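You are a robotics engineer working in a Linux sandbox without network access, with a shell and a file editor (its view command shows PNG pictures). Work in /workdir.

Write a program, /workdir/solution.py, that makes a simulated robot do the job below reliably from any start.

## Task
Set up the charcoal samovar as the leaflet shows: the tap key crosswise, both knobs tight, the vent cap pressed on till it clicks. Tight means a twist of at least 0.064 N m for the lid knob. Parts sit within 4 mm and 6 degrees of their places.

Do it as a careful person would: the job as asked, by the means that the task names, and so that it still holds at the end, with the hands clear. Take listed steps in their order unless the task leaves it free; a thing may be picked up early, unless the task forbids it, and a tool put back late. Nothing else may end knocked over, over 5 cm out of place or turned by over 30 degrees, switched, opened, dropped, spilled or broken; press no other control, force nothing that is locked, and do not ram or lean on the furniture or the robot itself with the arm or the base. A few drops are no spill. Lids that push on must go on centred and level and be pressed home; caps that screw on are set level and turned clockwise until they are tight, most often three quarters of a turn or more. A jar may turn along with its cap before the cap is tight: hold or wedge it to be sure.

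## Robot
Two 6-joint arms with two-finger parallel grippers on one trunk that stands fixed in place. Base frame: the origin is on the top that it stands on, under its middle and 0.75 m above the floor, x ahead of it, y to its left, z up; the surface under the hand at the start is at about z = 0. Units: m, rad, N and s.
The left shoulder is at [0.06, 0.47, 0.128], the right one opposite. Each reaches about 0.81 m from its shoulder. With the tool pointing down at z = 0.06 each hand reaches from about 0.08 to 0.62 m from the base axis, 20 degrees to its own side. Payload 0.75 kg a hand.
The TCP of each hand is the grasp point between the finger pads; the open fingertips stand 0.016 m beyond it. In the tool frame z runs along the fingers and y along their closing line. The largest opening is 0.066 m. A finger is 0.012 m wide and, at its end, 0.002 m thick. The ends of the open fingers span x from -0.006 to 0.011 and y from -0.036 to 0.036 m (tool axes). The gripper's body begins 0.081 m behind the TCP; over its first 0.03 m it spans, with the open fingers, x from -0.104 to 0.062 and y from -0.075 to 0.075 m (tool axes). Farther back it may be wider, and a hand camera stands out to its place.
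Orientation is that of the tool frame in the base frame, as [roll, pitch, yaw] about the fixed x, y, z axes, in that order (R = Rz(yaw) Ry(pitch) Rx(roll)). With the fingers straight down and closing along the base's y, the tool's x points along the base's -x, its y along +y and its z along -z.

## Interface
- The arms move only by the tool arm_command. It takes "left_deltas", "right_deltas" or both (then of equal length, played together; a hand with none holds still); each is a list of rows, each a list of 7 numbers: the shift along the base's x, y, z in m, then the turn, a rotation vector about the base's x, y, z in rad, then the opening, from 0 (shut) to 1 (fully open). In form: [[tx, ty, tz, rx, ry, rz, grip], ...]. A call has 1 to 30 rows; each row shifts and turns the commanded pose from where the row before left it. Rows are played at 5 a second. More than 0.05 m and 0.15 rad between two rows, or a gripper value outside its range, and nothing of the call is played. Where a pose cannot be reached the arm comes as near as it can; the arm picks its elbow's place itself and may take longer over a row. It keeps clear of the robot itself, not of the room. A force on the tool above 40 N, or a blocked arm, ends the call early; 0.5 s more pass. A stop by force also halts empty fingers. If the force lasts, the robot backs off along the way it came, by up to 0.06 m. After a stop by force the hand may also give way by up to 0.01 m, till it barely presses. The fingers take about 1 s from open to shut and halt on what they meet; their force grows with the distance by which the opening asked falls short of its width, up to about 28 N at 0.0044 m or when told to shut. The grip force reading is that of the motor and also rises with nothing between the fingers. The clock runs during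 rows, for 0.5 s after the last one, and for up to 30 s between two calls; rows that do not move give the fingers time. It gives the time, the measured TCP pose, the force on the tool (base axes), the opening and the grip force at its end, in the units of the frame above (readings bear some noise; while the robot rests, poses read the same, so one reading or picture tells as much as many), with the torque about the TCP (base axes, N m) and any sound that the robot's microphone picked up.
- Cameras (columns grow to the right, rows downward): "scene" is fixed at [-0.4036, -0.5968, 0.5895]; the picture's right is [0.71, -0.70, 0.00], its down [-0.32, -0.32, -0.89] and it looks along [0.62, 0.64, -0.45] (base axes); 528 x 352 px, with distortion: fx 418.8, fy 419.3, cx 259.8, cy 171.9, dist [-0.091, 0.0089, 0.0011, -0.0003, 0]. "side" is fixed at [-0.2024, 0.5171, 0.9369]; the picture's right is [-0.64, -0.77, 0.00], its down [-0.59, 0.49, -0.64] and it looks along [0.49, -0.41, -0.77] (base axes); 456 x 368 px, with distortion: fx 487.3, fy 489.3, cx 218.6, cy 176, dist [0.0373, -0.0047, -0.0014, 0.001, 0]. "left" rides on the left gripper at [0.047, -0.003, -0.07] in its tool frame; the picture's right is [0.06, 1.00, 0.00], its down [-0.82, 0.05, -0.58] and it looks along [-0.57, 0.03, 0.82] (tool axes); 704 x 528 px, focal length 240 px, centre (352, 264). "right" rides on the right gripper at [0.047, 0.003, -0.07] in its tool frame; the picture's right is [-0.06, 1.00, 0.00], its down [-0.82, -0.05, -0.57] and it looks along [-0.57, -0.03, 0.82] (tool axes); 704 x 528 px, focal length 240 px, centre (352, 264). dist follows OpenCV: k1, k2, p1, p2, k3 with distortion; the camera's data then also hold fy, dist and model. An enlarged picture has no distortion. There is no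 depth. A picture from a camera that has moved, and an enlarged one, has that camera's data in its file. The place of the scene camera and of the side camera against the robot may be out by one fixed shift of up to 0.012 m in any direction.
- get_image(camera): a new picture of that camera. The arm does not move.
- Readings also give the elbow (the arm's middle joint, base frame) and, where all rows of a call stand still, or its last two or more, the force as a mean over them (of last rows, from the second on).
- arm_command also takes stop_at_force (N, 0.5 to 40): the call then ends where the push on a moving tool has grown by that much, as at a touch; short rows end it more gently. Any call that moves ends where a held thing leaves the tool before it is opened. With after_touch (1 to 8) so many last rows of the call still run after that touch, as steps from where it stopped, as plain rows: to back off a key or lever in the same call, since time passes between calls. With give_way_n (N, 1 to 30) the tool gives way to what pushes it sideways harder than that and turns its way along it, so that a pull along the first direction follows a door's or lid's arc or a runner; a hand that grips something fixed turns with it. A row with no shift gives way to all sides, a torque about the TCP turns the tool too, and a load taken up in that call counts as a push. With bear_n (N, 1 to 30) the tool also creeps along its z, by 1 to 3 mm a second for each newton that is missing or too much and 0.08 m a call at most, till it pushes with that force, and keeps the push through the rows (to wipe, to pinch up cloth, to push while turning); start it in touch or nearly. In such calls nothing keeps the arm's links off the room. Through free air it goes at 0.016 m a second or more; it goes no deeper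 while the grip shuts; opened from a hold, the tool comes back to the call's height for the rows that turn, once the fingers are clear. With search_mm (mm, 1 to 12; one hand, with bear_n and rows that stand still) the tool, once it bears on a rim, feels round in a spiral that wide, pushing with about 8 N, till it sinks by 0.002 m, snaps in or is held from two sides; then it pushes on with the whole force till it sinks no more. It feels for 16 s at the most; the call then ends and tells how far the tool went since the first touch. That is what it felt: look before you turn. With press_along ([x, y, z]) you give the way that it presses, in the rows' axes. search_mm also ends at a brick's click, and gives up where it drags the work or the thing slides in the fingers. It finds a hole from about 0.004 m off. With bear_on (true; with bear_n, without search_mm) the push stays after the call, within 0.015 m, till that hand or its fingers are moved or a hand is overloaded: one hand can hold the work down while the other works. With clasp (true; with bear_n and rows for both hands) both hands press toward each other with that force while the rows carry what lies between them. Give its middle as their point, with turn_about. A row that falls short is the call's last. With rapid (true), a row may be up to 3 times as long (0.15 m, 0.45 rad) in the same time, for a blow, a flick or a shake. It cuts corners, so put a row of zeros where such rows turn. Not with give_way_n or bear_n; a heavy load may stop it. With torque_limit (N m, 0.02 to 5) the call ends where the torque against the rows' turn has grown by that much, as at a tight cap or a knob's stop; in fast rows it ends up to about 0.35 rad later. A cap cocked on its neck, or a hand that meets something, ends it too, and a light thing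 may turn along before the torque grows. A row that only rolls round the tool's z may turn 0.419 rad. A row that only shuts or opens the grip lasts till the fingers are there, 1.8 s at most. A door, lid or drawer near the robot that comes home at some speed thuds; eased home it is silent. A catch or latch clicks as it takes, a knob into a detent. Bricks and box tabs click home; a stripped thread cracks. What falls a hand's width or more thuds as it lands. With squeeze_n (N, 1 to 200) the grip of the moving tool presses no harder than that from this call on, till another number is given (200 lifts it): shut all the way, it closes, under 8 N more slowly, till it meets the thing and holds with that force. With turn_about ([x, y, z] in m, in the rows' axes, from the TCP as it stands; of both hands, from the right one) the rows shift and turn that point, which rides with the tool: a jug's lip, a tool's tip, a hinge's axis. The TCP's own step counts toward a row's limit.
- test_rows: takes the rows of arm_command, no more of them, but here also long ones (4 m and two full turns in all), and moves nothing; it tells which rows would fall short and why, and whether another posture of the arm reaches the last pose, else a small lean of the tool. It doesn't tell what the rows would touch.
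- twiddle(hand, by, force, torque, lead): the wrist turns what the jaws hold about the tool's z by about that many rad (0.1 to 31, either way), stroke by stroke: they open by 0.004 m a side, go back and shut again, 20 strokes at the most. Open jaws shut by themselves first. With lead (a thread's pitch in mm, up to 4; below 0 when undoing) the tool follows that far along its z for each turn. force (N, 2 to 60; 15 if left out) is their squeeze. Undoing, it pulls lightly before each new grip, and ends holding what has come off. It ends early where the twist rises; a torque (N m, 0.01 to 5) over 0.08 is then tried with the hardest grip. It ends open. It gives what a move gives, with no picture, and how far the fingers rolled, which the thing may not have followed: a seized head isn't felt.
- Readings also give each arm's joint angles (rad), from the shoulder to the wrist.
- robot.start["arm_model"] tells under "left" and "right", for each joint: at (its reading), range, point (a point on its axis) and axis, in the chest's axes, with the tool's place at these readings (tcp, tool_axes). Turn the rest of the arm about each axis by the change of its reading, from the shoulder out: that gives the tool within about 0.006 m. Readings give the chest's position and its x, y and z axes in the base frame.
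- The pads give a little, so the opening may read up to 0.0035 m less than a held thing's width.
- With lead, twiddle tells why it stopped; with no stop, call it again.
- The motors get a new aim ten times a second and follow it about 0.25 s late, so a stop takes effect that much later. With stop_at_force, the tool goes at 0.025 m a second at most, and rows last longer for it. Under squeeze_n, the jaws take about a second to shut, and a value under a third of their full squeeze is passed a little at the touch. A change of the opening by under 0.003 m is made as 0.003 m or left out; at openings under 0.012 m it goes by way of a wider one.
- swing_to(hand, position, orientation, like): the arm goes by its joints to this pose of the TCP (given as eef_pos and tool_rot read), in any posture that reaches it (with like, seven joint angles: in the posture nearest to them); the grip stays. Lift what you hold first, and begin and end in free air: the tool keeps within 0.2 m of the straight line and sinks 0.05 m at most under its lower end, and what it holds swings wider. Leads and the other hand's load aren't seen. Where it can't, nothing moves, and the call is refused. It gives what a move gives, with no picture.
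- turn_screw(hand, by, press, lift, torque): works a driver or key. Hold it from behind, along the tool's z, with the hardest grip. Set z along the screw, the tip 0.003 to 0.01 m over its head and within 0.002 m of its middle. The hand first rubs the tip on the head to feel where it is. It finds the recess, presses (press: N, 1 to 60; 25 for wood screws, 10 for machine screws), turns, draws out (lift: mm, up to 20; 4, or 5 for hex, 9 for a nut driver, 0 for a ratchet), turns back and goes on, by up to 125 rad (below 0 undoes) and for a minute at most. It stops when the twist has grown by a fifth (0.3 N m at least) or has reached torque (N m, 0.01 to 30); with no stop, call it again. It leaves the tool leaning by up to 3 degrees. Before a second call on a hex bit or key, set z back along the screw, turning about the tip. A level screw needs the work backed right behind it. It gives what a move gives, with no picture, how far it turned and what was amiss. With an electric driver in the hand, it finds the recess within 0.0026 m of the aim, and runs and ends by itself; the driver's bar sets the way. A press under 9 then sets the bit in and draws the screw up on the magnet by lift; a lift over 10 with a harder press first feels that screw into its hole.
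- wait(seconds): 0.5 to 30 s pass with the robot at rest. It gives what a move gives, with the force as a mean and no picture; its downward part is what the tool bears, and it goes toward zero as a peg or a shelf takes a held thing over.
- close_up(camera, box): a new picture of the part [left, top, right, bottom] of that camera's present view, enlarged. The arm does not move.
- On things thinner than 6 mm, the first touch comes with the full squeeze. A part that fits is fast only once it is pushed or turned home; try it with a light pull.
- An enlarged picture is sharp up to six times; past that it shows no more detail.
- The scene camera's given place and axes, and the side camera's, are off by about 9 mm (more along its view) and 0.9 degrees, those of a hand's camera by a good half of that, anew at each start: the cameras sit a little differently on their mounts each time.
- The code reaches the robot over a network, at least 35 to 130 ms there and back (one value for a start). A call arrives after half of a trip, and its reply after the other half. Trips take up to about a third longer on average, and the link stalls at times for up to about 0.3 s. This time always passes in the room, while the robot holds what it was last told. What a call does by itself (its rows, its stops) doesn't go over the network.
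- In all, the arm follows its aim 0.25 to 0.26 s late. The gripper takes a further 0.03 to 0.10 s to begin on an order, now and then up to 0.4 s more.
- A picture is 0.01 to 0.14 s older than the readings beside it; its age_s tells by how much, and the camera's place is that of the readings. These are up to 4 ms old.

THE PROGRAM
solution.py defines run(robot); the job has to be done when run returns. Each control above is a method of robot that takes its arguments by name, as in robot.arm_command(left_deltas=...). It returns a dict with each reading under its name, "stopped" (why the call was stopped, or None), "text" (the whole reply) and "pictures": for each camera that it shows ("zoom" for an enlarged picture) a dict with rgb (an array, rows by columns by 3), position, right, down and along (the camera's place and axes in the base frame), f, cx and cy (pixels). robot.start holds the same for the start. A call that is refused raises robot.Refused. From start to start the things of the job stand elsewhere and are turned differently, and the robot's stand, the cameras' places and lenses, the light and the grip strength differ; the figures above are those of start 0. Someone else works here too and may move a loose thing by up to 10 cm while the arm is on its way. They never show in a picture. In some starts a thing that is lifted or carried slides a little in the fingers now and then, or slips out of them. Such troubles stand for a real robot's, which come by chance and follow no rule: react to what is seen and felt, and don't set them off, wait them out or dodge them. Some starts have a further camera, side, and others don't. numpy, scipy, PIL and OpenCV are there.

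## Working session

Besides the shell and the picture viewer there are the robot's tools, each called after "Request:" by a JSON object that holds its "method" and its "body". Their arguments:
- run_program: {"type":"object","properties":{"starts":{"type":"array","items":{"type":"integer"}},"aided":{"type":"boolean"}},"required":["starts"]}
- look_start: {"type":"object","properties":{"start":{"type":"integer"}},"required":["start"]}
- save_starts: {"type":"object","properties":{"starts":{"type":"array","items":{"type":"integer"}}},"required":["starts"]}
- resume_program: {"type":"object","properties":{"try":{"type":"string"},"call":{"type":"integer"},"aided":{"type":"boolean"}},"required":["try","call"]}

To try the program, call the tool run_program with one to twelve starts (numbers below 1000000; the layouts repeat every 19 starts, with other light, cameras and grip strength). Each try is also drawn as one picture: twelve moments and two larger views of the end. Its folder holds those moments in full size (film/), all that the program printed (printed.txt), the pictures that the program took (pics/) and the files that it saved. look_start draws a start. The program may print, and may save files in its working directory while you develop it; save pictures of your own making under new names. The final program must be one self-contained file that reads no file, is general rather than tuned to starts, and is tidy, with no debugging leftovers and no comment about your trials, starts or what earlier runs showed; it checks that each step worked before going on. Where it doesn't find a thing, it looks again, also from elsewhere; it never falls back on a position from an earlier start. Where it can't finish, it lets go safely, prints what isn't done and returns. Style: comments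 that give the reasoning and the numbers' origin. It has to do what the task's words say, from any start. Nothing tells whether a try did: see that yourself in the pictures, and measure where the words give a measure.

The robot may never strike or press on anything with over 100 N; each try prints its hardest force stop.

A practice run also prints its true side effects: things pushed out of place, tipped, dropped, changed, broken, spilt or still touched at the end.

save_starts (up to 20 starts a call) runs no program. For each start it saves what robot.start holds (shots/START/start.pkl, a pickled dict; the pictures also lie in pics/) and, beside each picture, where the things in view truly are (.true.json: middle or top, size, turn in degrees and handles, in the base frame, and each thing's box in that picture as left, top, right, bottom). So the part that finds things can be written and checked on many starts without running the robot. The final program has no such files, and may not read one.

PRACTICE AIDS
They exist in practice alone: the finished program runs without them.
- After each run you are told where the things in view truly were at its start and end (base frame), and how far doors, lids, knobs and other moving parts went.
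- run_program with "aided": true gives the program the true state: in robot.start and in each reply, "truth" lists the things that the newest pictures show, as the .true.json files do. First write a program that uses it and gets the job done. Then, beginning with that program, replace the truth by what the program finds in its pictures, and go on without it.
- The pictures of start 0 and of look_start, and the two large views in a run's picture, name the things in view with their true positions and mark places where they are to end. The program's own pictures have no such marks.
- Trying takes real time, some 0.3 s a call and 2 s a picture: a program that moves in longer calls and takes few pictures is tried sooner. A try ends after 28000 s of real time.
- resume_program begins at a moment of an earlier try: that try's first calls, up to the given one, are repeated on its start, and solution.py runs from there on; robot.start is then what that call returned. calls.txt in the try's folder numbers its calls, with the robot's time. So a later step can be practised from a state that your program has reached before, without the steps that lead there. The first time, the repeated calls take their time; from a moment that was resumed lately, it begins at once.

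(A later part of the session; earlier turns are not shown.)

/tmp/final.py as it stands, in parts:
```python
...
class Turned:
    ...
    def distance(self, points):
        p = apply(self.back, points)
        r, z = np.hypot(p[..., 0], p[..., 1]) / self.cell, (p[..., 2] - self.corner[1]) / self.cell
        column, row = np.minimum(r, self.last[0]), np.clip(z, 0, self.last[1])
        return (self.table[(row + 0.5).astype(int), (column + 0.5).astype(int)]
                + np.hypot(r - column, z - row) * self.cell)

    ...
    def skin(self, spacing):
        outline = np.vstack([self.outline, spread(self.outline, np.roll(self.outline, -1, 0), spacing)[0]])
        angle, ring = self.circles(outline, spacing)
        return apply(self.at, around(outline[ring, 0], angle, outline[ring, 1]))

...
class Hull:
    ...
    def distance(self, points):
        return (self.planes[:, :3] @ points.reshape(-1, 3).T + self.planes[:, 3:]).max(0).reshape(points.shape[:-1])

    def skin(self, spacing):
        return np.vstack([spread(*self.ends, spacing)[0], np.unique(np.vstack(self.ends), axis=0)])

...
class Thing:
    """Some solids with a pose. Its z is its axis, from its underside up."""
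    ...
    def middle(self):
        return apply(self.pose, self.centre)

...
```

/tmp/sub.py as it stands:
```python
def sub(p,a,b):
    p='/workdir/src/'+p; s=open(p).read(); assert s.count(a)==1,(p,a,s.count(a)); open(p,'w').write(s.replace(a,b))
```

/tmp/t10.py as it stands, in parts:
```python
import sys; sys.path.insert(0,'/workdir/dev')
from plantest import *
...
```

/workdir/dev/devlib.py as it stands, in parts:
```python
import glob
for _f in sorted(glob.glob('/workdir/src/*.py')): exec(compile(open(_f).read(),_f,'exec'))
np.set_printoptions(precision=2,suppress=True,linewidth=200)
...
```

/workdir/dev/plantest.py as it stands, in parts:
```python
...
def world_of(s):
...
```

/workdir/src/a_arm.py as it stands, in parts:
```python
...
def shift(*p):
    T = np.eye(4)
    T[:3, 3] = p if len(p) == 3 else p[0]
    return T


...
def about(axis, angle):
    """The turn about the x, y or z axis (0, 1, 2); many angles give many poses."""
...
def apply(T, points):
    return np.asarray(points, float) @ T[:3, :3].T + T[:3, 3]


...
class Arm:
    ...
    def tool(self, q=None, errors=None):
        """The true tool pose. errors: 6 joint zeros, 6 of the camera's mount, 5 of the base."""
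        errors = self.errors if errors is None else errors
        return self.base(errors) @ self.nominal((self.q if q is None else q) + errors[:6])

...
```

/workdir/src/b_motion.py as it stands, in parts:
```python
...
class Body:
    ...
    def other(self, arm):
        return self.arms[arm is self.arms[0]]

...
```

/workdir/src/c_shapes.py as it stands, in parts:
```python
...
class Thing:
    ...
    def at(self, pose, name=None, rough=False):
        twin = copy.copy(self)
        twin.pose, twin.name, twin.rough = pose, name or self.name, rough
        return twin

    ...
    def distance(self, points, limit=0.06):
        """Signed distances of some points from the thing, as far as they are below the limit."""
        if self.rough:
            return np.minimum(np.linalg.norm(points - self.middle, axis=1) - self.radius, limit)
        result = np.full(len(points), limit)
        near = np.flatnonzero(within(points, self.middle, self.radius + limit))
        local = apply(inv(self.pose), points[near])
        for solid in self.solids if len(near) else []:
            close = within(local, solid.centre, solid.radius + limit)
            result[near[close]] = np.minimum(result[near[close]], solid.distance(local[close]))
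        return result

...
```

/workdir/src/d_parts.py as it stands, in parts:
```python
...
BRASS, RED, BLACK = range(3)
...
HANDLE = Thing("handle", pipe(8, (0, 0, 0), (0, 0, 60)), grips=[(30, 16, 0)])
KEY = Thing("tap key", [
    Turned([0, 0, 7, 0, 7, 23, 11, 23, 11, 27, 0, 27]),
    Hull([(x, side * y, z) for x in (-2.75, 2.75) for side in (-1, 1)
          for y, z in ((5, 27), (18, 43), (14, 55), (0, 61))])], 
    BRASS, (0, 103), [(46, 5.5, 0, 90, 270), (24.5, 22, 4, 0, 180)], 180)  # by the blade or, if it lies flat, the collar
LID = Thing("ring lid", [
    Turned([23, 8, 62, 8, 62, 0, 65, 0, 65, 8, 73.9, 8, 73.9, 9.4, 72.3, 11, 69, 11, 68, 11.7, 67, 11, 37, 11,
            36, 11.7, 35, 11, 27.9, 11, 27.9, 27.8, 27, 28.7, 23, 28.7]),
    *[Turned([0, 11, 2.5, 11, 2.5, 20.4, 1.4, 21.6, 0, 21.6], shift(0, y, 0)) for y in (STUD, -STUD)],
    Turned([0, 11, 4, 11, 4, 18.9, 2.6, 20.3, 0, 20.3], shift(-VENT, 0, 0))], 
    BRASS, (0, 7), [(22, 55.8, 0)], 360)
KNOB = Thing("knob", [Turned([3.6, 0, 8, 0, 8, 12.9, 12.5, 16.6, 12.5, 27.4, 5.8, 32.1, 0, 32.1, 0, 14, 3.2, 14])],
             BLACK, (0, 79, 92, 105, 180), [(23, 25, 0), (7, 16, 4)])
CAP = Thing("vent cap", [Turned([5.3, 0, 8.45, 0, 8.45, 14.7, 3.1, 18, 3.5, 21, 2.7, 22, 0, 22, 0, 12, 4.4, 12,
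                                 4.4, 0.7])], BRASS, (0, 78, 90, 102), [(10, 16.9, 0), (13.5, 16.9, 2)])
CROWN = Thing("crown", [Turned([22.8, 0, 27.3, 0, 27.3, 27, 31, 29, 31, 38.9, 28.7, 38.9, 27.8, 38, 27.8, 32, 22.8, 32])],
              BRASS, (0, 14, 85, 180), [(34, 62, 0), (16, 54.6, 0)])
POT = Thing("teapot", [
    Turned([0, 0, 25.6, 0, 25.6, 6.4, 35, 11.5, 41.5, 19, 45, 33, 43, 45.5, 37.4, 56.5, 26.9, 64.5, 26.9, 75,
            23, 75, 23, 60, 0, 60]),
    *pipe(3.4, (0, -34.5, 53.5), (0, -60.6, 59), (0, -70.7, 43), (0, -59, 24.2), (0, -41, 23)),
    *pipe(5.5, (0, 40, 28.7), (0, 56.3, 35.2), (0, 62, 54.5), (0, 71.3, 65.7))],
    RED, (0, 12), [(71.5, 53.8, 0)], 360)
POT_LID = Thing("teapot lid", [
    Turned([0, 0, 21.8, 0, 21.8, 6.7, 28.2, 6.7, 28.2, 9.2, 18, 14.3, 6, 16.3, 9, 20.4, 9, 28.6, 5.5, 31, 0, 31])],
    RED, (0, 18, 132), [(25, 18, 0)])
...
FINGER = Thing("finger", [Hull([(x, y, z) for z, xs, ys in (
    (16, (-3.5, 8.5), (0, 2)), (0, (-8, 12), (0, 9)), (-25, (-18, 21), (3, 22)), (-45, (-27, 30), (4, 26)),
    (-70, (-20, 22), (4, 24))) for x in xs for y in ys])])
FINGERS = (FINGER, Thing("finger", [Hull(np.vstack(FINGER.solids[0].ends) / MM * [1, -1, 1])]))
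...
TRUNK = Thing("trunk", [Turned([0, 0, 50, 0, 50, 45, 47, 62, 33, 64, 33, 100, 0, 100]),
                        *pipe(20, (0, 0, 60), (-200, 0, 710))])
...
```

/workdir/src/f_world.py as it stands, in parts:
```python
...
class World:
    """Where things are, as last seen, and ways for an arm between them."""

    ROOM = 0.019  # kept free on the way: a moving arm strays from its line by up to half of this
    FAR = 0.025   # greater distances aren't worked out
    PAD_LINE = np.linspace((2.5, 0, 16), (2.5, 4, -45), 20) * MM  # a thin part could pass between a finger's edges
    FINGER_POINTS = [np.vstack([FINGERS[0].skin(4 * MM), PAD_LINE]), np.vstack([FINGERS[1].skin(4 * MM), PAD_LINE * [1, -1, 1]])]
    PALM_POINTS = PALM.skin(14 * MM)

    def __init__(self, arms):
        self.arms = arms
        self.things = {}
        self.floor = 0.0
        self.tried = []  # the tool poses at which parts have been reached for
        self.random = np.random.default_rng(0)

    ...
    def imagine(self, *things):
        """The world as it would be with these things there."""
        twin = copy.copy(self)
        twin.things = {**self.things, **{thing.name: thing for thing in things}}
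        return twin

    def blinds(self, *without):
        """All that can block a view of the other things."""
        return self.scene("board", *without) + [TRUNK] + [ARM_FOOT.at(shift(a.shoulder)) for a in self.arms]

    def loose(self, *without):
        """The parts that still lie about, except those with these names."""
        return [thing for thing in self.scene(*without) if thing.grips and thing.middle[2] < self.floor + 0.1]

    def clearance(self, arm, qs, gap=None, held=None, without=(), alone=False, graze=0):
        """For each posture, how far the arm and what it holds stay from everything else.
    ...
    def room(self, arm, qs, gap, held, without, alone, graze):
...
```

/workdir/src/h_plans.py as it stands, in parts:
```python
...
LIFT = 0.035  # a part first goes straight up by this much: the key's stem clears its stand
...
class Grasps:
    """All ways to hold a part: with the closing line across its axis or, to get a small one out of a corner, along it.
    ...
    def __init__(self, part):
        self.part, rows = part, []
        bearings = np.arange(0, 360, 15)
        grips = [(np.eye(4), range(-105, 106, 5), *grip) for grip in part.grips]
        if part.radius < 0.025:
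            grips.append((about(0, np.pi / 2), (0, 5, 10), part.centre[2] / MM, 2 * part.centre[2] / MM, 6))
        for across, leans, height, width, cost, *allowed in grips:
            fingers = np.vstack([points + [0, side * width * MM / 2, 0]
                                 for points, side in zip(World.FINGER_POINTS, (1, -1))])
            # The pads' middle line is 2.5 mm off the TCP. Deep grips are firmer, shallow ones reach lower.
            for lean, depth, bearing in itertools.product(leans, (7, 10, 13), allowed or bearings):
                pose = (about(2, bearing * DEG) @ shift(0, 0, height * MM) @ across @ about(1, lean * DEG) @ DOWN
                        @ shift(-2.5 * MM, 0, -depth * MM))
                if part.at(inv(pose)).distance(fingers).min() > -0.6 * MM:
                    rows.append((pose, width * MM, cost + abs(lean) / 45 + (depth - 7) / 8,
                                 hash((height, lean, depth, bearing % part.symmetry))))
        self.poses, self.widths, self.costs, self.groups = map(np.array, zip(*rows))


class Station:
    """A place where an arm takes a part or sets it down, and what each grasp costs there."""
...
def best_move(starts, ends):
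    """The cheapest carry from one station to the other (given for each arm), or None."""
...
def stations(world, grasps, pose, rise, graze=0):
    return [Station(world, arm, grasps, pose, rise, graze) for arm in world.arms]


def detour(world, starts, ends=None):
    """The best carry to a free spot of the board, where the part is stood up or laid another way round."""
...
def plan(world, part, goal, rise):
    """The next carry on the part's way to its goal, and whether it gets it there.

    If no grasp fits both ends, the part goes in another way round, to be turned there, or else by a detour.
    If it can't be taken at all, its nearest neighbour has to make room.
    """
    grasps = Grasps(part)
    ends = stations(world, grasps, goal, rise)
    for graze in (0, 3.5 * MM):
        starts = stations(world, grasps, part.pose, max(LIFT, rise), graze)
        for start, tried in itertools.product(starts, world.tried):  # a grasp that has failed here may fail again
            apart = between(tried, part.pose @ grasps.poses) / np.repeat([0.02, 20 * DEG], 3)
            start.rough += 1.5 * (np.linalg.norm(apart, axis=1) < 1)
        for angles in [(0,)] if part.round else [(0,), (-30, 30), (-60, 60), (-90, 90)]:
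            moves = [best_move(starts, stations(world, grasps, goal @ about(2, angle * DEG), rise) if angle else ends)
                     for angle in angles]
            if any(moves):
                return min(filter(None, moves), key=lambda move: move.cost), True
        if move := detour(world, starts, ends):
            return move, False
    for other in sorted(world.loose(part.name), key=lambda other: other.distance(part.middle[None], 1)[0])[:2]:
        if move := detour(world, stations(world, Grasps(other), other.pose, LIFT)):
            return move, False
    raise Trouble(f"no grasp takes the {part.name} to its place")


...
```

```bash
cd /workdir; python3 - <<'E'
import sys; sys.path.insert(0,'/tmp')
from sub import sub
sub('d_parts.py','''(24.5, 22, 4, 0, 180)]''','''(24.5, 22, 4)]''')
sub('f_world.py','''    PAD_LINE = np.linspace((2.5, 0, 16), (2.5, 4, -45), 20) * MM  # a thin part could pass between a finger's edges
    FINGER_POINTS = [np.vstack([FINGERS[0].skin(4 * MM), PAD_LINE]), np.vstack([FINGERS[1].skin(4 * MM), PAD_LINE * [1, -1, 1]])]
''','''    FINGER_POINTS = [finger.skin(4 * MM) for finger in FINGERS]
''')
sub('h_plans.py','''        bearings = np.arange(0, 360, 15)
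''','''        bearings, skin = np.arange(0, 360, 15), part.skin(part.radius / 8)
''')
sub('h_plans.py','''                if part.at(inv(pose)).distance(fingers).min() > -0.6 * MM:
''','''                points = apply(inv(pose), skin)
                points[:, 1] = abs(points[:, 1]) - width * MM / 2
                if min(FINGER.distance(points, 0).min(), part.at(inv(pose)).distance(fingers, 0).min()) > -0.6 * MM:
''')
sub('h_plans.py','''    for other in sorted(world.loose(part.name), key=lambda other: other.distance(part.middle[None], 1)[0])[:2]:
        if move := detour(world, stations(world, Grasps(other), other.pose, LIFT)):
            return move, False
''','''    for other in world.loose(part.name):
        freed = stations(world.imagine(other.at(shift(UP))), grasps, part.pose, LIFT)
        if best_move(freed, freed) and (move := detour(world, stations(world, Grasps(other), other.pose, LIFT))):
            return move, False
''')
sub('h_plans.py','''    If it can't be taken at all, its nearest neighbour has to make room.''','''    If it can't be taken at all, a neighbour has to make room.''')
E
cat > /tmp/t12.py <<'E'
import sys; sys.path.insert(0,'/workdir/dev')
from devlib import *
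for P in (KEY,LID,KNOB,CAP,CROWN,POT,POT_LID,HANDLE):
    t0=time.time(); G=Grasps(P); t=time.time()-t0
    print(P.name,len(G.poses),'%.1fs'%t,{round(w*1e3,1):sorted(set(np.round(np.arccos(-G.poses[G.widths==w,2,2].clip(-1,1))/DEG/5).astype(int).tolist())) for w in np.unique(G.widths).tolist()})
E
python3 /tmp/t12.py; sed 's#/workdir/src#/tmp/src_bak4#' dev/devlib.py > /tmp/devlib.py; sed 's#/workdir/dev#/tmp#' /tmp/t12.py > /tmp/t12b.py; python3 /tmp/t12b.py
(timeout 450 python3 /tmp/t10.py 0 1 2 5 > /tmp/o1 2>&1 & timeout 450 python3 /tmp/t10.py 18 13 14 15 > /tmp/o2 2>&1; wait); cat /tmp/o1 /tmp/o2; rm /tmp/devlib.py
```

```text
tap key 3354 0.6s {5.5: [0, 1, 2, 3, 4, 5, 6, 7, 8, 9, 10, 11, 12, 13, 14, 15, 16, 17, 18, 19, 20, 21], 22.0: [0, 1, 2, 3, 4, 5, 6, 7, 8, 9, 10, 11, 12, 13, 14, 15, 16, 17, 18, 19, 20, 21]}
ring lid 3096 0.9s {55.8: [0, 1, 2, 3, 4, 5, 6, 7, 8, 9, 10, 11, 12, 13, 14, 15, 16, 17, 18, 19, 20, 21]}
knob 6408 1.2s {16.0: [0, 1, 2, 3, 4, 5, 6, 7, 8, 9, 10, 11, 12, 13, 14, 15, 16, 17, 18, 19, 20, 21], 25.0: [0, 1, 2, 3, 4, 5, 6, 7, 8, 9, 10, 11, 12, 13, 14, 15, 16, 17, 18, 19, 20, 21], 32.1: [18]}
vent cap 6408 1.1s {16.9: [0, 1, 2, 3, 4, 5, 6, 7, 8, 9, 10, 11, 12, 13, 14, 15, 16, 17, 18, 19, 20, 21], 22.0: [18]}
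crown 6192 1.2s {54.6: [0, 1, 2, 3, 4, 5, 6, 7, 8, 9, 10, 11, 12, 13, 14, 15, 16, 17, 18, 19, 20, 21], 62.0: [0, 1, 2, 3, 4, 5, 6, 7, 8, 9, 10, 11, 12, 13, 14, 15, 16, 17, 18, 19, 20, 21]}
teapot 3096 1.0s {53.8: [0, 1, 2, 3, 4, 5, 6, 7, 8, 9, 10, 11, 12, 13, 14, 15, 16, 17, 18, 19, 20, 21]}
teapot lid 3096 0.6s {18.0: [0, 1, 2, 3, 4, 5, 6, 7, 8, 9, 10, 11, 12, 13, 14, 15, 16, 17, 18, 19, 20, 21]}
handle 3096 0.5s {16.0: [0, 1, 2, 3, 4, 5, 6, 7, 8, 9, 10, 11, 12, 13, 14, 15, 16, 17, 18, 19, 20, 21]}
tap key 516 0.1s {5.5: [0, 1, 2, 3, 4, 5, 6, 7, 8, 9, 10, 11, 12, 13, 14, 15, 16, 17, 18, 19, 20, 21], 36.0: [0, 1, 2, 3, 4, 5, 6, 7, 8, 9, 10, 11, 12, 13, 14, 15, 16, 17, 18, 19, 20, 21]}
ring lid 2038 0.7s {55.8: [0, 1, 2, 3, 4, 5, 6, 7, 8, 9, 10, 11, 12, 13, 14]}
knob 3504 0.7s {16.0: [0, 1, 2], 25.0: [0, 1, 2, 3, 4, 5, 6, 7, 8, 9, 10, 11, 12, 13, 14, 15, 16, 17, 18, 19, 20, 21], 32.1: [18]}
vent cap 6408 0.7s {16.9: [0, 1, 2, 3, 4, 5, 6, 7, 8, 9, 10, 11, 12, 13, 14, 15, 16, 17, 18, 19, 20, 21], 22.0: [18]}
crown 3768 0.7s {54.6: [0, 17, 18, 19, 20, 21], 62.0: [0, 1, 2, 3, 4, 5, 6, 7, 8, 9, 10, 11, 12, 13, 14, 15, 16, 17, 18, 19, 20, 21]}
teapot 1046 1.2s {53.8: [0, 1, 2, 3, 4, 5, 6, 7, 8, 9, 10, 11, 12, 13, 14, 15, 16, 17]}
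teapot lid 1920 0.3s {18.0: [0, 1, 2, 3, 4, 5, 6, 7, 8, 9, 10, 11, 12, 13, 14, 15, 16, 17]}
handle 3096 0.3s {16.0: [0, 1, 2, 3, 4, 5, 6, 7, 8, 9, 10, 11, 12, 13, 14, 15, 16, 17, 18, 19, 20, 21]}

 0 [228. 109.  15.] free 6 NONE

 1 [122. 189.  15.] free 4 tap key l85/8.8 at [140.  25.] t0 y-30 w22 18s > 
 2 [107. 254.   7.] free 54 tap key l85/8.8 at [190.  75.] t0 y-30 w22 12s > 
 5 [206.  60.  15.] free 8 NONE

 18 [214. 121.  15.] free 4 tap key l80/8.5 at [190. -25.] t0 y-60 w22 22s > 
 13 [296. 107.  15.] free 15 NONE

 14 [101. 225.   7.] free 60 tap key l65/7.9 at [240.  75.] t0 y0 w22 10s > 
 15 [243. 198.  15.] free 38 tap key l95/9.3 at [190.  25.] t0 y-30 w22 11s > 
```

```bash
cd /workdir; python3 - <<'E'
import sys; sys.path.insert(0,'/tmp')
from sub import sub
sub('h_plans.py','''min(FINGER.distance(points, 0).min(), part.at(inv(pose)).distance(fingers, 0).min())''','''min(FINGER.distance(points, MM).min(), part.at(inv(pose)).distance(fingers, MM).min())''')
sub('c_shapes.py','''np.full(len(points), limit)''','''np.full(len(points), float(limit))''')
E
python3 /tmp/t12.py
(timeout 450 python3 /tmp/t10.py 0 1 2 5 > /tmp/o1 2>&1 & timeout 450 python3 /tmp/t10.py 18 13 14 15 > /tmp/o2 2>&1; wait); cat /tmp/o1 /tmp/o2
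```

```text
tap key 2108 0.5s {5.5: [0, 1, 2, 3, 4, 5, 6, 7, 8, 9, 10, 11, 12, 13, 14, 15, 16, 17, 18, 19, 20, 21], 22.0: [0, 1, 2, 3, 4, 5, 6, 7, 8, 9, 10, 11, 12, 13, 14, 15, 16, 17, 18, 19, 20, 21]}
ring lid 1978 0.8s {55.8: [0, 1, 2, 3, 4, 5, 6, 7, 8, 9, 10, 11, 12, 13, 14]}
knob 3312 1.1s {25.0: [0, 1, 2, 3, 4, 5, 6, 7, 8, 9, 10, 11, 12, 13, 14, 15, 16, 17, 18, 19, 20, 21], 32.1: [18]}
vent cap 6408 1.1s {16.9: [0, 1, 2, 3, 4, 5, 6, 7, 8, 9, 10, 11, 12, 13, 14, 15, 16, 17, 18, 19, 20, 21], 22.0: [18]}
crown 3736 1.1s {54.6: [17, 18, 19, 20, 21], 62.0: [0, 1, 2, 3, 4, 5, 6, 7, 8, 9, 10, 11, 12, 13, 14, 15, 16, 17, 18, 19, 20, 21]}
teapot 1041 1.0s {53.8: [0, 1, 2, 3, 4, 5, 6, 7, 8, 9, 10, 11, 12, 13, 14, 15, 16, 17]}
teapot lid 1920 0.5s {18.0: [0, 1, 2, 3, 4, 5, 6, 7, 8, 9, 10, 11, 12, 13, 14, 15, 16, 17]}
handle 3096 0.4s {16.0: [0, 1, 2, 3, 4, 5, 6, 7, 8, 9, 10, 11, 12, 13, 14, 15, 16, 17, 18, 19, 20, 21]}

 0 [228. 109.  15.] free 6 NONE

 1 [122. 189.  15.] free 4 tap key l85/8.8 at [140.  25.] t0 y-30 w22 13s > 
 2 [107. 254.   7.] free 54 tap key l85/8.8 at [190.  75.] t0 y-30 w22 8s > 
 5 [206.  60.  15.] free 8 NONE

 18 [214. 121.  15.] free 4 tap key l80/8.5 at [190. -25.] t0 y-60 w22 15s > 
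 13 [296. 107.  15.] free 15 NONE

 14 [101. 225.   7.] free 60 tap key l65/7.9 at [240.  75.] t0 y0 w22 7s > 
 15 [243. 198.  15.] free 38 tap key l95/9.3 at [190.  25.] t0 y-30 w22 10s > 
```

```bash
cd /workdir; python3 - <<'E'
import sys; sys.path.insert(0,'/tmp')
from sub import sub
sub('d_parts.py','''(7, 16, 4)])''','''(5, 16, 4)])''')
E
python3 /tmp/t12.py | grep knob; cat > /tmp/t13.py <<'E'
import sys; sys.path.insert(0,'/workdir/dev')
from plantest import *
K=Thing('tap key',KEY.solids,BRASS,(0,103),[(24.5,22,4),(9,14,5)],180)
for s in map(int,sys.argv[1:]):
    w,S=world_of(s); rng=np.random.default_rng(s); k0=w.things['tap key']; sk=KEY.skin(.003)
    while True:
        T=shift(*(k0.middle[:2]+rng.normal(0,.03,2)),0)@about(2,rng.uniform(0,6.3))@about(1,103*DEG)@shift(-KEY.centre); p=apply(T,sk)
        on=w.things['board'].distance(p*[1,1,0]+[0,0,.004])<0
        if on.any() and not on.all(): continue
        T=shift(0,0,-p[:,2].min()+.008*on.all())@T
        d=min(t.distance(apply(T,sk)).min() for t in w.blinds('tap key'))
        if d>0: break
    key=K.at(T); w.things['tap key']=key; G=Grasps(key); print(s,'collar',apply(inv(S)@T,[0,0,.025])*1e3,'axis',T[:3,2]*100)
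    for arm in w.arms:
        st=Station(w,arm,G,key.pose,.035); ok=np.flatnonzero(np.isfinite(st.rough))
        for wd in np.unique(G.widths):
            m=ok[G.widths[ok]==wd]
            if not len(m): continue
            r=w.clearance(arm,st.qs[:3,m].reshape(-1,6),wd+.008,alone=True,graze=.0035).reshape(3,-1).min(0); i=m[r.argmax()]
            Tt=arm.tool(st.qs[0,i]); gap=wd+.008
            F=apply(Tt,np.vstack([w.FINGER_POINTS[0]+[0,gap/2,0],w.FINGER_POINTS[1]-[0,gap/2,0]])); P=apply(Tt,w.PALM_POINTS)
            print('  ',arm.name,round(r.max()*1e3,1),wd,'z',Tt[:3,2]*100,'y',Tt[:3,1]*100,{t.name:(float(round(t.distance(F).min()*1e3,1)),round(t.distance(P).min()*1e3)-8) for t in [*w.things.values(),TRUNK] if min(t.distance(F).min(),t.distance(P).min())<.015})
E
python3 /tmp/t13.py 0 5 13
```

```text
knob 3840 1.1s {16.0: [17, 18, 19, 20, 21], 25.0: [0, 1, 2, 3, 4, 5, 6, 7, 8, 9, 10, 11, 12, 13, 14, 15, 16, 17, 18, 19, 20, 21], 32.1: [18]}
0 collar [-98. 143.  11.] axis [ 84. -49. -22.]
   left 4.0 0.014 z [-42. -33. -84.] y [ 34.  80. -49.] {'board': (4.5, 32), 'key stand': (0.5, 52), 'tap key': (4.1, 52)}
   left 3.8 0.022 z [-19. -45. -87.] y [ 34.  80. -49.] {'board': (0.3, 39), 'key stand': (0.8, 52), 'tap key': (4.2, 52), 'crown': (32.4, 6)}
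   right -0.9 0.014 z [ 16.  19. -97.] y [-54. -80. -25.] {'board': (2.5, 52), 'key stand': (-4.4, 51), 'tap key': (4.1, 52)}
   right -1.7 0.022 z [ 16.  19. -97.] y [-54. -80. -25.] {'board': (0.9, 52), 'key stand': (-5.2, 49), 'tap key': (3.8, 52)}
5 collar [-136.   87.   11.] axis [-97. -10. -22.]
   left 1.9 0.014 z [ 56. -19. -81.] y [  4. -97.  25.] {'board': (5.8, 35), 'key stand': (-1.6, 52), 'tap key': (2.0, 45)}
   left -1.8 0.022 z [ -2. -25. -97.] y [  4. -97.  25.] {'board': (0.9, 52), 'key stand': (-5.3, 47), 'tap key': (3.8, 52)}
   right 1.9 0.014 z [ 56. -19. -81.] y [  4. -97.  25.] {'board': (5.8, 35), 'key stand': (-1.6, 52), 'tap key': (2.0, 45)}
   right -1.9 0.022 z [ 41. -21. -89.] y [ -4.  97. -25.] {'board': (-3.4, 44), 'key stand': (-5.4, 47), 'tap key': (2.4, 52)}
13 collar [-71.  99.  11.] axis [ 38. -90. -22.]
   left 2.9 0.014 z [ 45.  21. -87.] y [-84. -23. -49.] {'samovar': (32.4, 6), 'board': (5.3, 41), 'key stand': (-0.6, 39), 'tap key': (4.1, 52)}
   left 2.1 0.022 z [ 47.  13. -87.] y [-84. -23. -49.] {'samovar': (21.5, 2), 'board': (0.3, 39), 'key stand': (1.6, 32), 'tap key': (4.2, 52)}
   right 2.9 0.014 z [ 45.  21. -87.] y [-84. -23. -49.] {'samovar': (32.4, 6), 'board': (5.3, 41), 'key stand': (-0.6, 39), 'tap key': (4.1, 52)}
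   right 2.1 0.022 z [ 47.  13. -87.] y [-84. -23. -49.] {'samovar': (21.5, 2), 'board': (0.3, 39), 'key stand': (1.6, 32), 'tap key': (4.2, 52)}
```

```bash
cd /workdir; ls; wc -l src/*.py; cat solution.py | head -30; ls runs | tail -10
```

```text
build.py
dev
mont.py
pics
runs
shots
solution.py
src
start0
v
   216 src/a_arm.py
   160 src/b_motion.py
   193 src/c_shapes.py
    73 src/d_parts.py
   386 src/e_vision.py
   125 src/f_world.py
   240 src/g_eyes.py
   218 src/h_plans.py
   267 src/i_hands.py
   184 src/j_job.py
  2062 total
import sys; sys.path.insert(0,'/workdir/dev')
from devlib import *
def run(robot):
    b=Body(Counting(robot)); a=b.arms[0]
    print(a.low,a.high,a.crank,a.upper,a.fore,a.hand)
    q0=np.array([-1.27,-0.36,2.59,0.26,0.6,-0.22])
    T0=a.nominal(q0)
    def show(t): print(t,a.q,a.aim,a.tool()[:3,3]*1e3,b.reply['left_contact_force'],b.reply['left_ft_torque'],flush=True)
    for waist in (0,0.5):
      T=shift(a.shoulder)@about(2,waist)@shift(-a.shoulder)@T0
      b.follow(a,[a.solve(shift(0,0,.2)@T)]); show('up')
      try:
        for h in (.1,.06,.04,.02,.01,0,-.01,-.02,-.03):
            b.follow(a,[a.solve(shift(0,0,h)@T)]); show(h)
      except Trouble as t: print(t); show('stop'); robot.get_image(camera='scene'); robot.get_image(camera='side') if 'side' in robot.start['pictures'] else 0
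      b.follow(a,[a.solve(shift(0,0,.2)@T)]); show('up')
040_start17
040_start2
040_start27
041_start11
041_start14
041_start16
041_start18
041_start34
041_start6
042_start11
```

```bash
cd /workdir; cat src/a_arm.py src/b_motion.py
```

```text
import contextlib
import copy
import itertools

import cv2
import numpy as np
from scipy.optimize import least_squares
from scipy.spatial import ConvexHull
from scipy.spatial.transform import Rotation

MM = 1e-3
DEG = np.pi / 180
UP = np.array([0.0, 0.0, 1.0])
DOWN = np.diag([-1.0, 1.0, -1.0, 1.0])  # fingers straight down, closing along y
FULL_GAP = 0.066


class Trouble(Exception):
    """A step went wrong in a way that a fresh look and another try may mend."""


# ---------------------------------------------------------------- poses (4 x 4 matrices)

def shift(*p):
    T = np.eye(4)
    T[:3, 3] = p if len(p) == 3 else p[0]
    return T


def turn(vector):
    T = np.eye(4)
    T[:3, :3] = Rotation.from_rotvec(vector).as_matrix()
    return T


def about(axis, angle):
    """The turn about the x, y or z axis (0, 1, 2); many angles give many poses."""
    angle = np.asarray(angle, float)
    T = np.zeros(angle.shape + (4, 4))
    i, j = (axis + 1) % 3, (axis + 2) % 3
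    T[..., axis, axis] = T[..., 3, 3] = 1
    T[..., i, i] = T[..., j, j] = np.cos(angle)
    T[..., j, i], T[..., i, j] = np.sin(angle), -np.sin(angle)
    return T


def inv(T):
    return np.linalg.inv(T)


def apply(T, points):
    return np.asarray(points, float) @ T[:3, :3].T + T[:3, 3]


def unit(v):
    return v / np.maximum(np.linalg.norm(v, axis=-1, keepdims=True), 1e-12)


def wrap(angle):
    return (angle + np.pi) % (2 * np.pi) - np.pi


def between(A, B):
    """The shift and the rotation vector that take pose A to pose B, in base axes."""
    rotation = Rotation.from_matrix(B[..., :3, :3] @ np.swapaxes(A[..., :3, :3], -1, -2))
    return np.concatenate([B[..., :3, 3] - A[..., :3, 3], rotation.as_rotvec()], -1)


def moved(T, step):
    """The converse of between."""
    return shift(T[:3, 3] + step[:3]) @ turn(step[3:]) @ shift(-T[:3, 3]) @ T


def aligning(a, b):
    """The shortest turn that takes direction a to direction b."""
    axis = np.cross(a, b)
    if np.linalg.norm(axis) < 1e-9:
        axis = np.cross(a, [0.6, 0.8, 0.01])
    return turn(unit(axis) * np.arccos(np.clip(unit(a) @ unit(b), -1, 1)))


def levelled(T, pivot):
    """The pose set upright, about a point given in its own frame."""
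    return shift(apply(T, pivot)) @ about(2, yaw_of(T)) @ shift(-pivot)


def tilt_of(T):
    return np.arccos(np.clip(T[2, 2], -1, 1))


def yaw_of(T):
    return np.arctan2(T[1, 0] - T[0, 1], T[0, 0] + T[1, 1])


# ---------------------------------------------------------------- one arm

class Arm:
    """Kinematics of one arm, as its motors read (nominal) and as it truly stands (tool)."""

    STIFFNESS = np.array([43, 265, 227, 10, 37, 13])  # N m/rad
    # The hand cameras' stated places in the tool frame, with more digits than the data sheet's.
    CAMERA = {"left": shift(0.0473, -0.0028, -0.0700) @ turn([-0.4908, -0.4618, 1.4599]),
              "right": shift(0.0473, 0.0030, -0.0704) @ turn([-0.4695, -0.4983, 1.5747])}

    def __init__(self, name, start):
        self.name = name
        model = start["arm_model"][name]
        joints = [0, 1, 3, 4, 5, 6]  # the third of the seven listed joints is rigid
        point, at = np.array(model["point"]), np.array(model["at"])
        # One arm is the other's mirror image: its waist and both rolls count the other way.
        mirror = np.sign(model["axis"][0][2])
        self.signs = np.array([mirror, 1, 1, mirror, 1, mirror])
        self.mirror = np.where([1, 0, 0, 1, 0, 1], np.sign(point[1][1]), 1)
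        self.shoulder = point[1] + start["chest position"]
        upper = point[3] - point[1]
        self.upper = np.linalg.norm(upper)
        self.crank = np.arctan2(upper @ np.cross(model["axis"][1], UP), upper[2]) - at[1]
        self.fore = np.linalg.norm(point[5] - point[3])
        self.hand = np.linalg.norm(model["tcp"] - point[5])
        # Stay off the stops, and off the straight elbow and wrist, where a pose no longer
        # tells the joints where to go.
        self.low, self.high = (np.array(model["range"])[joints] + [0.09, -0.09]).T
        self.low[2], self.low[4] = self.crank + 0.2, 0.2
        self.errors = np.zeros(17)
        self.cast = np.zeros(3)    # of its camera's colours
        self.read(start)
        self.aim = self.q.copy()   # the joint angles that the motors are told
        self.sure = False          # whether that is known exactly
        self.slack = np.zeros(6)   # where each aim lies in its friction band, -1 to 1
        self.opening = 1.0
        self.held = None

    def chain(self, q):
        """Frames of the elbow, the wrist and the tool for one or many sets of joint angles."""
        q = np.moveaxis(np.asarray(q), -1, 0)
        elbow = (shift(self.shoulder) @ about(2, q[0]) @ about(1, q[1] + self.crank)
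                 @ shift(0, 0, self.upper))
        wrist = elbow @ about(1, q[2] - self.crank) @ shift(0, 0, self.fore) @ about(2, q[3])
        return elbow, wrist, wrist @ about(1, q[4]) @ about(2, q[5]) @ shift(0, 0, self.hand)

    def nominal(self, q):
        return self.chain(q)[2]

    def base(self, errors):
        return (shift(self.shoulder + errors[12:15]) @ turn([*errors[15:17], 0])
                @ shift(-self.shoulder))

    def tool(self, q=None, errors=None):
        """The true tool pose. errors: 6 joint zeros, 6 of the camera's mount, 5 of the base."""
        errors = self.errors if errors is None else errors
        return self.base(errors) @ self.nominal((self.q if q is None else q) + errors[:6])

    def mount(self, errors=None):
        errors = self.errors if errors is None else errors
        return moved(self.CAMERA[self.name], errors[6:12])

    def solve(self, T, spare=0):
        """Joint angles for one or many true tool poses; NaN where a joint is more than spare out of its range."""
        T = inv(self.base(self.errors)) @ T
        x, y, z = np.moveaxis(T[..., :3, 3] - self.hand * T[..., :3, 2] - self.shoulder, -1, 0)
        waist, out = np.arctan2(y, x), np.hypot(x, y)
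        cosine = (out ** 2 + z ** 2 - self.upper ** 2 - self.fore ** 2) / (2 * self.upper * self.fore)
        bend = np.arccos(np.clip(cosine, -1, 1))
        lean = np.arctan2(out, z) - np.arctan2(self.fore * np.sin(bend),
                                               self.upper + self.fore * np.cos(bend))
        M = about(1, -lean - bend) @ about(2, -waist) @ T
        q = np.stack([waist, lean - self.crank, bend + self.crank,
                      np.arctan2(M[..., 1, 2], M[..., 0, 2]), np.arccos(np.clip(M[..., 2, 2], -1, 1)),
                      np.arctan2(M[..., 2, 1], -M[..., 2, 0])], -1) - self.errors[:6]
        return np.where(((q >= self.low - spare) & (q <= self.high + spare)).all(-1, keepdims=True), q, np.nan)

    def strain(self, q):
        """A cost for postures that leave a joint too little travel for corrections."""
        return 4 * np.maximum(0, 0.25 - np.minimum(q - self.low, self.high - q)).sum(-1)

    def overhang(self, q):
        """How far out from the shoulder the hand's weight hangs."""
        return np.linalg.norm((apply(self.nominal(q), [0, 0, -0.12]) - self.shoulder)[:2])

    def band(self, q):
        """Half the width of the band in which each joint's friction holds it against its motor (rad).

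        Bands and sag were measured by moving the joints to and fro. The shoulder's grow with its load.
        """
        return np.array([2.5, 5.5 + 28 * self.overhang(q), 7, 4, 4.5, 4]) * 1e-3

    def lead(self, q, slack):
        """The aims at which the joints stand at q with this slack."""
        return q + self.band(q) * slack - np.array([0, 60 * self.overhang(q) - 5, 8.5, 0, 0, 0]) * 1e-3

    def gauge(self):
        """Mend the shoulder's slack by how far it lags: its band is wide enough to show that to a third.

        As the elbow straightens, the robot's aims for it scatter, and the shoulder's by half as
        much the other way. That drops out of the sum.
        """
        lag = self.aim - self.lead(self.q, self.slack)
        wrong = (lag[1] + lag[2] / 2) / self.band(self.q)[1]
        self.slack[1] = np.clip(self.slack[1] + wrong - np.clip(wrong, -0.3, 0.3), -1, 1)

    def jacobian(self, q, tail=np.eye(4)):
        return between(self.nominal(q) @ tail, self.nominal(q + 1e-5 * np.eye(6)) @ tail).T / 1e-5

    def refined(self, q, pose, tail=np.eye(4)):
        """Joint readings come in steps of 1.5 mrad; a reported pose is finer and mends them."""
        weight = np.array([1 / 0.15e-3] * 3 + [1 / 0.4e-3] * 3)
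        J = self.jacobian(q, tail) * weight[:, None]
        miss = between(self.nominal(q) @ tail, pose) * weight
        return q + np.linalg.solve(J.T @ J + np.eye(6) / 1e-3 ** 2, J.T @ miss)

    def read(self, reply):
        pose = shift(reply[self.name + "_eef_pos"])
        pose[:3, :3] = Rotation.from_euler("xyz", reply[self.name + "_tool_rot"]).as_matrix()
        self.q = self.refined(np.delete(reply[self.name + "_joint angles"], 2) * self.signs, pose)
        self.gap = reply[self.name + "_finger_gap"]
        self.force = np.linalg.norm(reply[self.name + "_contact_force"])  # up to 15 N of it is friction


# ---------------------------------------------------------------- moving the arms

class Body:
    """Sends motions to the robot and keeps track of what its motors were told."""

    def __init__(self, robot):
        self.robot = robot
        self.arms = [Arm(name, robot.start) for name in ("left", "right")]
        self.reply = robot.start
        self.clicked = False

    def other(self, arm):
        return self.arms[arm is self.arms[0]]

    def call(self, control, **arguments):
        self.reply = getattr(self.robot, control)(**arguments)
        for arm in self.arms:
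            arm.read(self.reply)
        self.clicked |= any(sound in self.reply["text"].partition("heard:")[2] for sound in ("snap", "click"))
        return self.reply

    def sync(self, arm):
        """Rows only add to a commanded pose that is never reported. Set it outright (in free air)."""
        T = arm.nominal(arm.aim)
        with contextlib.suppress(self.robot.Refused):
            self.call("swing_to", hand=arm.name, position=T[:3, 3].tolist(),
                      orientation=Rotation.from_matrix(T[:3, :3]).as_euler("xyz").tolist(),
                      like=np.insert(arm.aim * arm.signs, 2, 0).tolist())
            arm.sure = True

    def play(self, arm, aims, rest=0, test=False, **options):
        """Play one row for each set of joint aims, then rest for so many rows. Tells what stopped it, if anything."""
        aims = np.vstack([arm.aim, *aims, *[aims[-1]] * rest])
        poses = arm.nominal(aims)
        rows = np.c_[between(poses[:-1], poses[1:]), np.full(len(aims) - 1, arm.opening)]
        for first in range(0, len(rows), 30):
            deltas = {arm.name + "_deltas": rows[first:first + 30].tolist()}
            if test and "fall short" in (verdict := self.robot.test_rows(**deltas)["text"]):
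                return verdict
            reply = self.call("arm_command", **deltas, **options)
            arm.aim = aims[min(first + 30, len(rows))]
            # Sag and friction leave a joint up to 0.1 rad off its aim.
            astray = "out of reach" in reply["text"] or abs(arm.q - arm.aim).max() > 0.2
            if reply["stopped"] or astray:
                arm.aim, arm.slack, arm.sure = arm.q.copy(), np.zeros(6), False
                return reply["stopped"] or "it fell short"
        return None

    def insist(self, arm, aims, rest=2, **options):
        stopped = self.play(arm, aims, rest, **options)
        if stopped:
            raise Trouble(f"the {arm.name} arm was stopped: {stopped}")

    def follow(self, arm, path):
        """Go straight, in joint space, from corner to corner of the path, at 0.15 m/s or 0.65 rad/s."""
        if not arm.sure:
            self.sync(arm)
        aims = []
        for a, b in zip([arm.q, *path], path):
            poses = arm.nominal(np.linspace(a, b, 31))
            steps = np.linalg.norm(between(poses[:-1], poses[1:]).reshape(-1, 2, 3), axis=2)
            clock = np.r_[0, np.cumsum((steps / [0.03, 0.13]).max(1).clip(abs(b - a).max() / 30 / 0.15 + 1e-9))]
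            shares = np.interp(np.linspace(0, clock[-1], int(clock[-1]) + 2), clock, np.linspace(0, 1, 31))
            # The first row takes up the friction. With the last, repeated, it lets the arm catch up at a corner.
            aims += [arm.lead(a + share * (b - a), np.sign(b - a)) for share in [*shares, 1]]
        self.insist(arm, aims, rest=1, test=True)
        arm.slack = np.sign(b - a)

    def step(self, arm, step, rows):
        """Move the joints by this much. One that turns back first has its friction band to cross."""
        arm.gauge()
        before, band = arm.q, arm.band(arm.q)
        cross = 0.85 * np.where(step != 0, np.sign(step) - arm.slack, 0) * band
        self.insist(arm, arm.aim + cross + np.linspace(0, 1, rows + 1)[1:, None] * step)
        went = arm.q - before
        arm.slack = np.where(abs(went) > 1.5e-3, np.sign(went), (arm.slack + (cross + step - went) / band).clip(-1, 1))

    def nudge(self, arm, goal, tip, slop, lax=np.zeros(3)):
        """A small step that brings the tip (a pose in the tool frame) nearer to where the goal puts it.

        Every joint that moves adds its own scatter, so only those move that are worth it, and
        none if all is as good as the slop (sideways, in height, in angle) asks. Tells if any did.
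        Scatter along the direction lax counts little.
        """
        arm.gauge()
        weight = 1 / np.repeat(slop, (2, 1, 3))
        miss = between(arm.tool() @ tip, goal @ tip) * weight
        J, band = arm.jacobian(arm.q + arm.errors[:6], tip) * weight[:, None], arm.band(arm.q)
        harm = np.vstack([J[:3] - 0.8 * np.outer(lax, lax) @ J[:3], J[3:]])

        def cost(step):
            # A joint's aim comes in steps of 1.5 mrad, and its band is known to about a seventh.
            scatter = (step != 0) * (1.2e-3 + 0.15 * abs(np.sign(step) - arm.slack) * band + 0.04 * abs(step))
            return ((miss - J @ step) ** 2).sum() + ((harm * scatter) ** 2).sum()

        damping = np.diag(0.1 ** -2 + 0.07 ** 2 * (harm ** 2).sum(0))
        steps = [np.linalg.solve((J * some).T @ (J * some) + damping, (J * some).T @ miss)
                 for some in itertools.product((0, 1), repeat=6)]
        step = min(steps, key=cost)
        if cost(step) > cost(steps[0]) - 1:
            return False
        self.step(arm, step, 1 + int(abs(step).max() / 0.015))
        return True

    def settle(self, arm, goal, tip=np.eye(4), within=0.4 * MM):
        """Come to rest at the goal: first in angle, since turning upsets the place, then in place.

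        Where the arm is too unsteady for that, it asks less and less, so as to end on a good step.
        """
        for slop in np.array([(3 * MM, 3 * MM, 0.4 * DEG), (within, 2 * within, 0.4 * DEG)]):
            for tries in range(16):
                if not self.nudge(arm, goal, tip, slop * 1.2 ** max(0, tries - 3)):
                    break

    def glide(self, arm, goal, tip=np.eye(4), stride=0.012, last=2 * MM):
        """Go straight to the tool pose goal in ever shorter steps. Tells if it got there."""
        first = arm.tool() @ tip
        way = between(first, goal @ tip)
        scale = np.array([1, 1, 1, 0.1, 0.1, 0.1])  # a turn counts as its arc at 0.1 m
        length = np.linalg.norm(way * scale)
        done, stalls = 0.0, 0
        while done < length - 0.7 * last:
            if not stalls:
                easy = arm.aim
            ahead = min(length, done + (2 * MM if stalls else np.clip(0.5 * (length - done), last, stride)))
            pose = moved(first, way * ahead / length) @ inv(tip)
            q = arm.solve(pose, spare=0.05)
            if not np.isfinite(q).all():
                return False
            if ahead - done > 4 * MM:
                self.step(arm, np.where(abs(q - arm.q) > 2e-3, q - arm.q, 0), 1 + int((ahead - done) / (6 * MM)))
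            else:
                self.nudge(arm, pose, tip, (0.4 * MM, 0.4 * MM, 0.3 * DEG), way[:3] / length)
            now = (between(first, arm.tool() @ tip) * scale) @ (way * scale) / length
            trace('   glide', ahead * 1e3, now * 1e3, between(pose @ tip, arm.tool() @ tip) * 1e3, arm.slack)
            stalls = stalls + 1 if now - done < 0.25 * (ahead - done) else 0
            done = now
            if stalls == 4 or (stalls and arm.force > 25):
                self.insist(arm, [easy])  # don't go on leaning on what is in the way
                return False
        return True

    def roll(self, arm, angle, pace, **options):
        """Turn only the last joint, to this angle, by pace (rad) a row. Tells what stopped it, if anything."""
        aims = np.tile(arm.aim, (int(abs(angle - arm.aim[5]) / pace) + 2, 1))
        aims[:, 5] = np.linspace(arm.aim[5], angle, len(aims))
        arm.slack[5] = np.sign(angle - arm.aim[5])
        return self.play(arm, aims[1:], rest=1, **options)

    def bear(self, arm, force):
        """Push down by this much more (N): the joints are springs, so each aim moves by its share of the load."""
        self.insist(arm, [arm.aim - force * arm.jacobian(arm.q)[2] / arm.STIFFNESS])

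    def grip(self, arm, gap):
        """Open to this gap, or shut (0); the gap that came of it."""
        arm.opening = float(min(gap / FULL_GAP, 1))
        self.call("arm_command", **{arm.name + "_deltas": [[0.0] * 6 + [arm.opening]] * 3}, squeeze_n=28)
        return arm.gap
```

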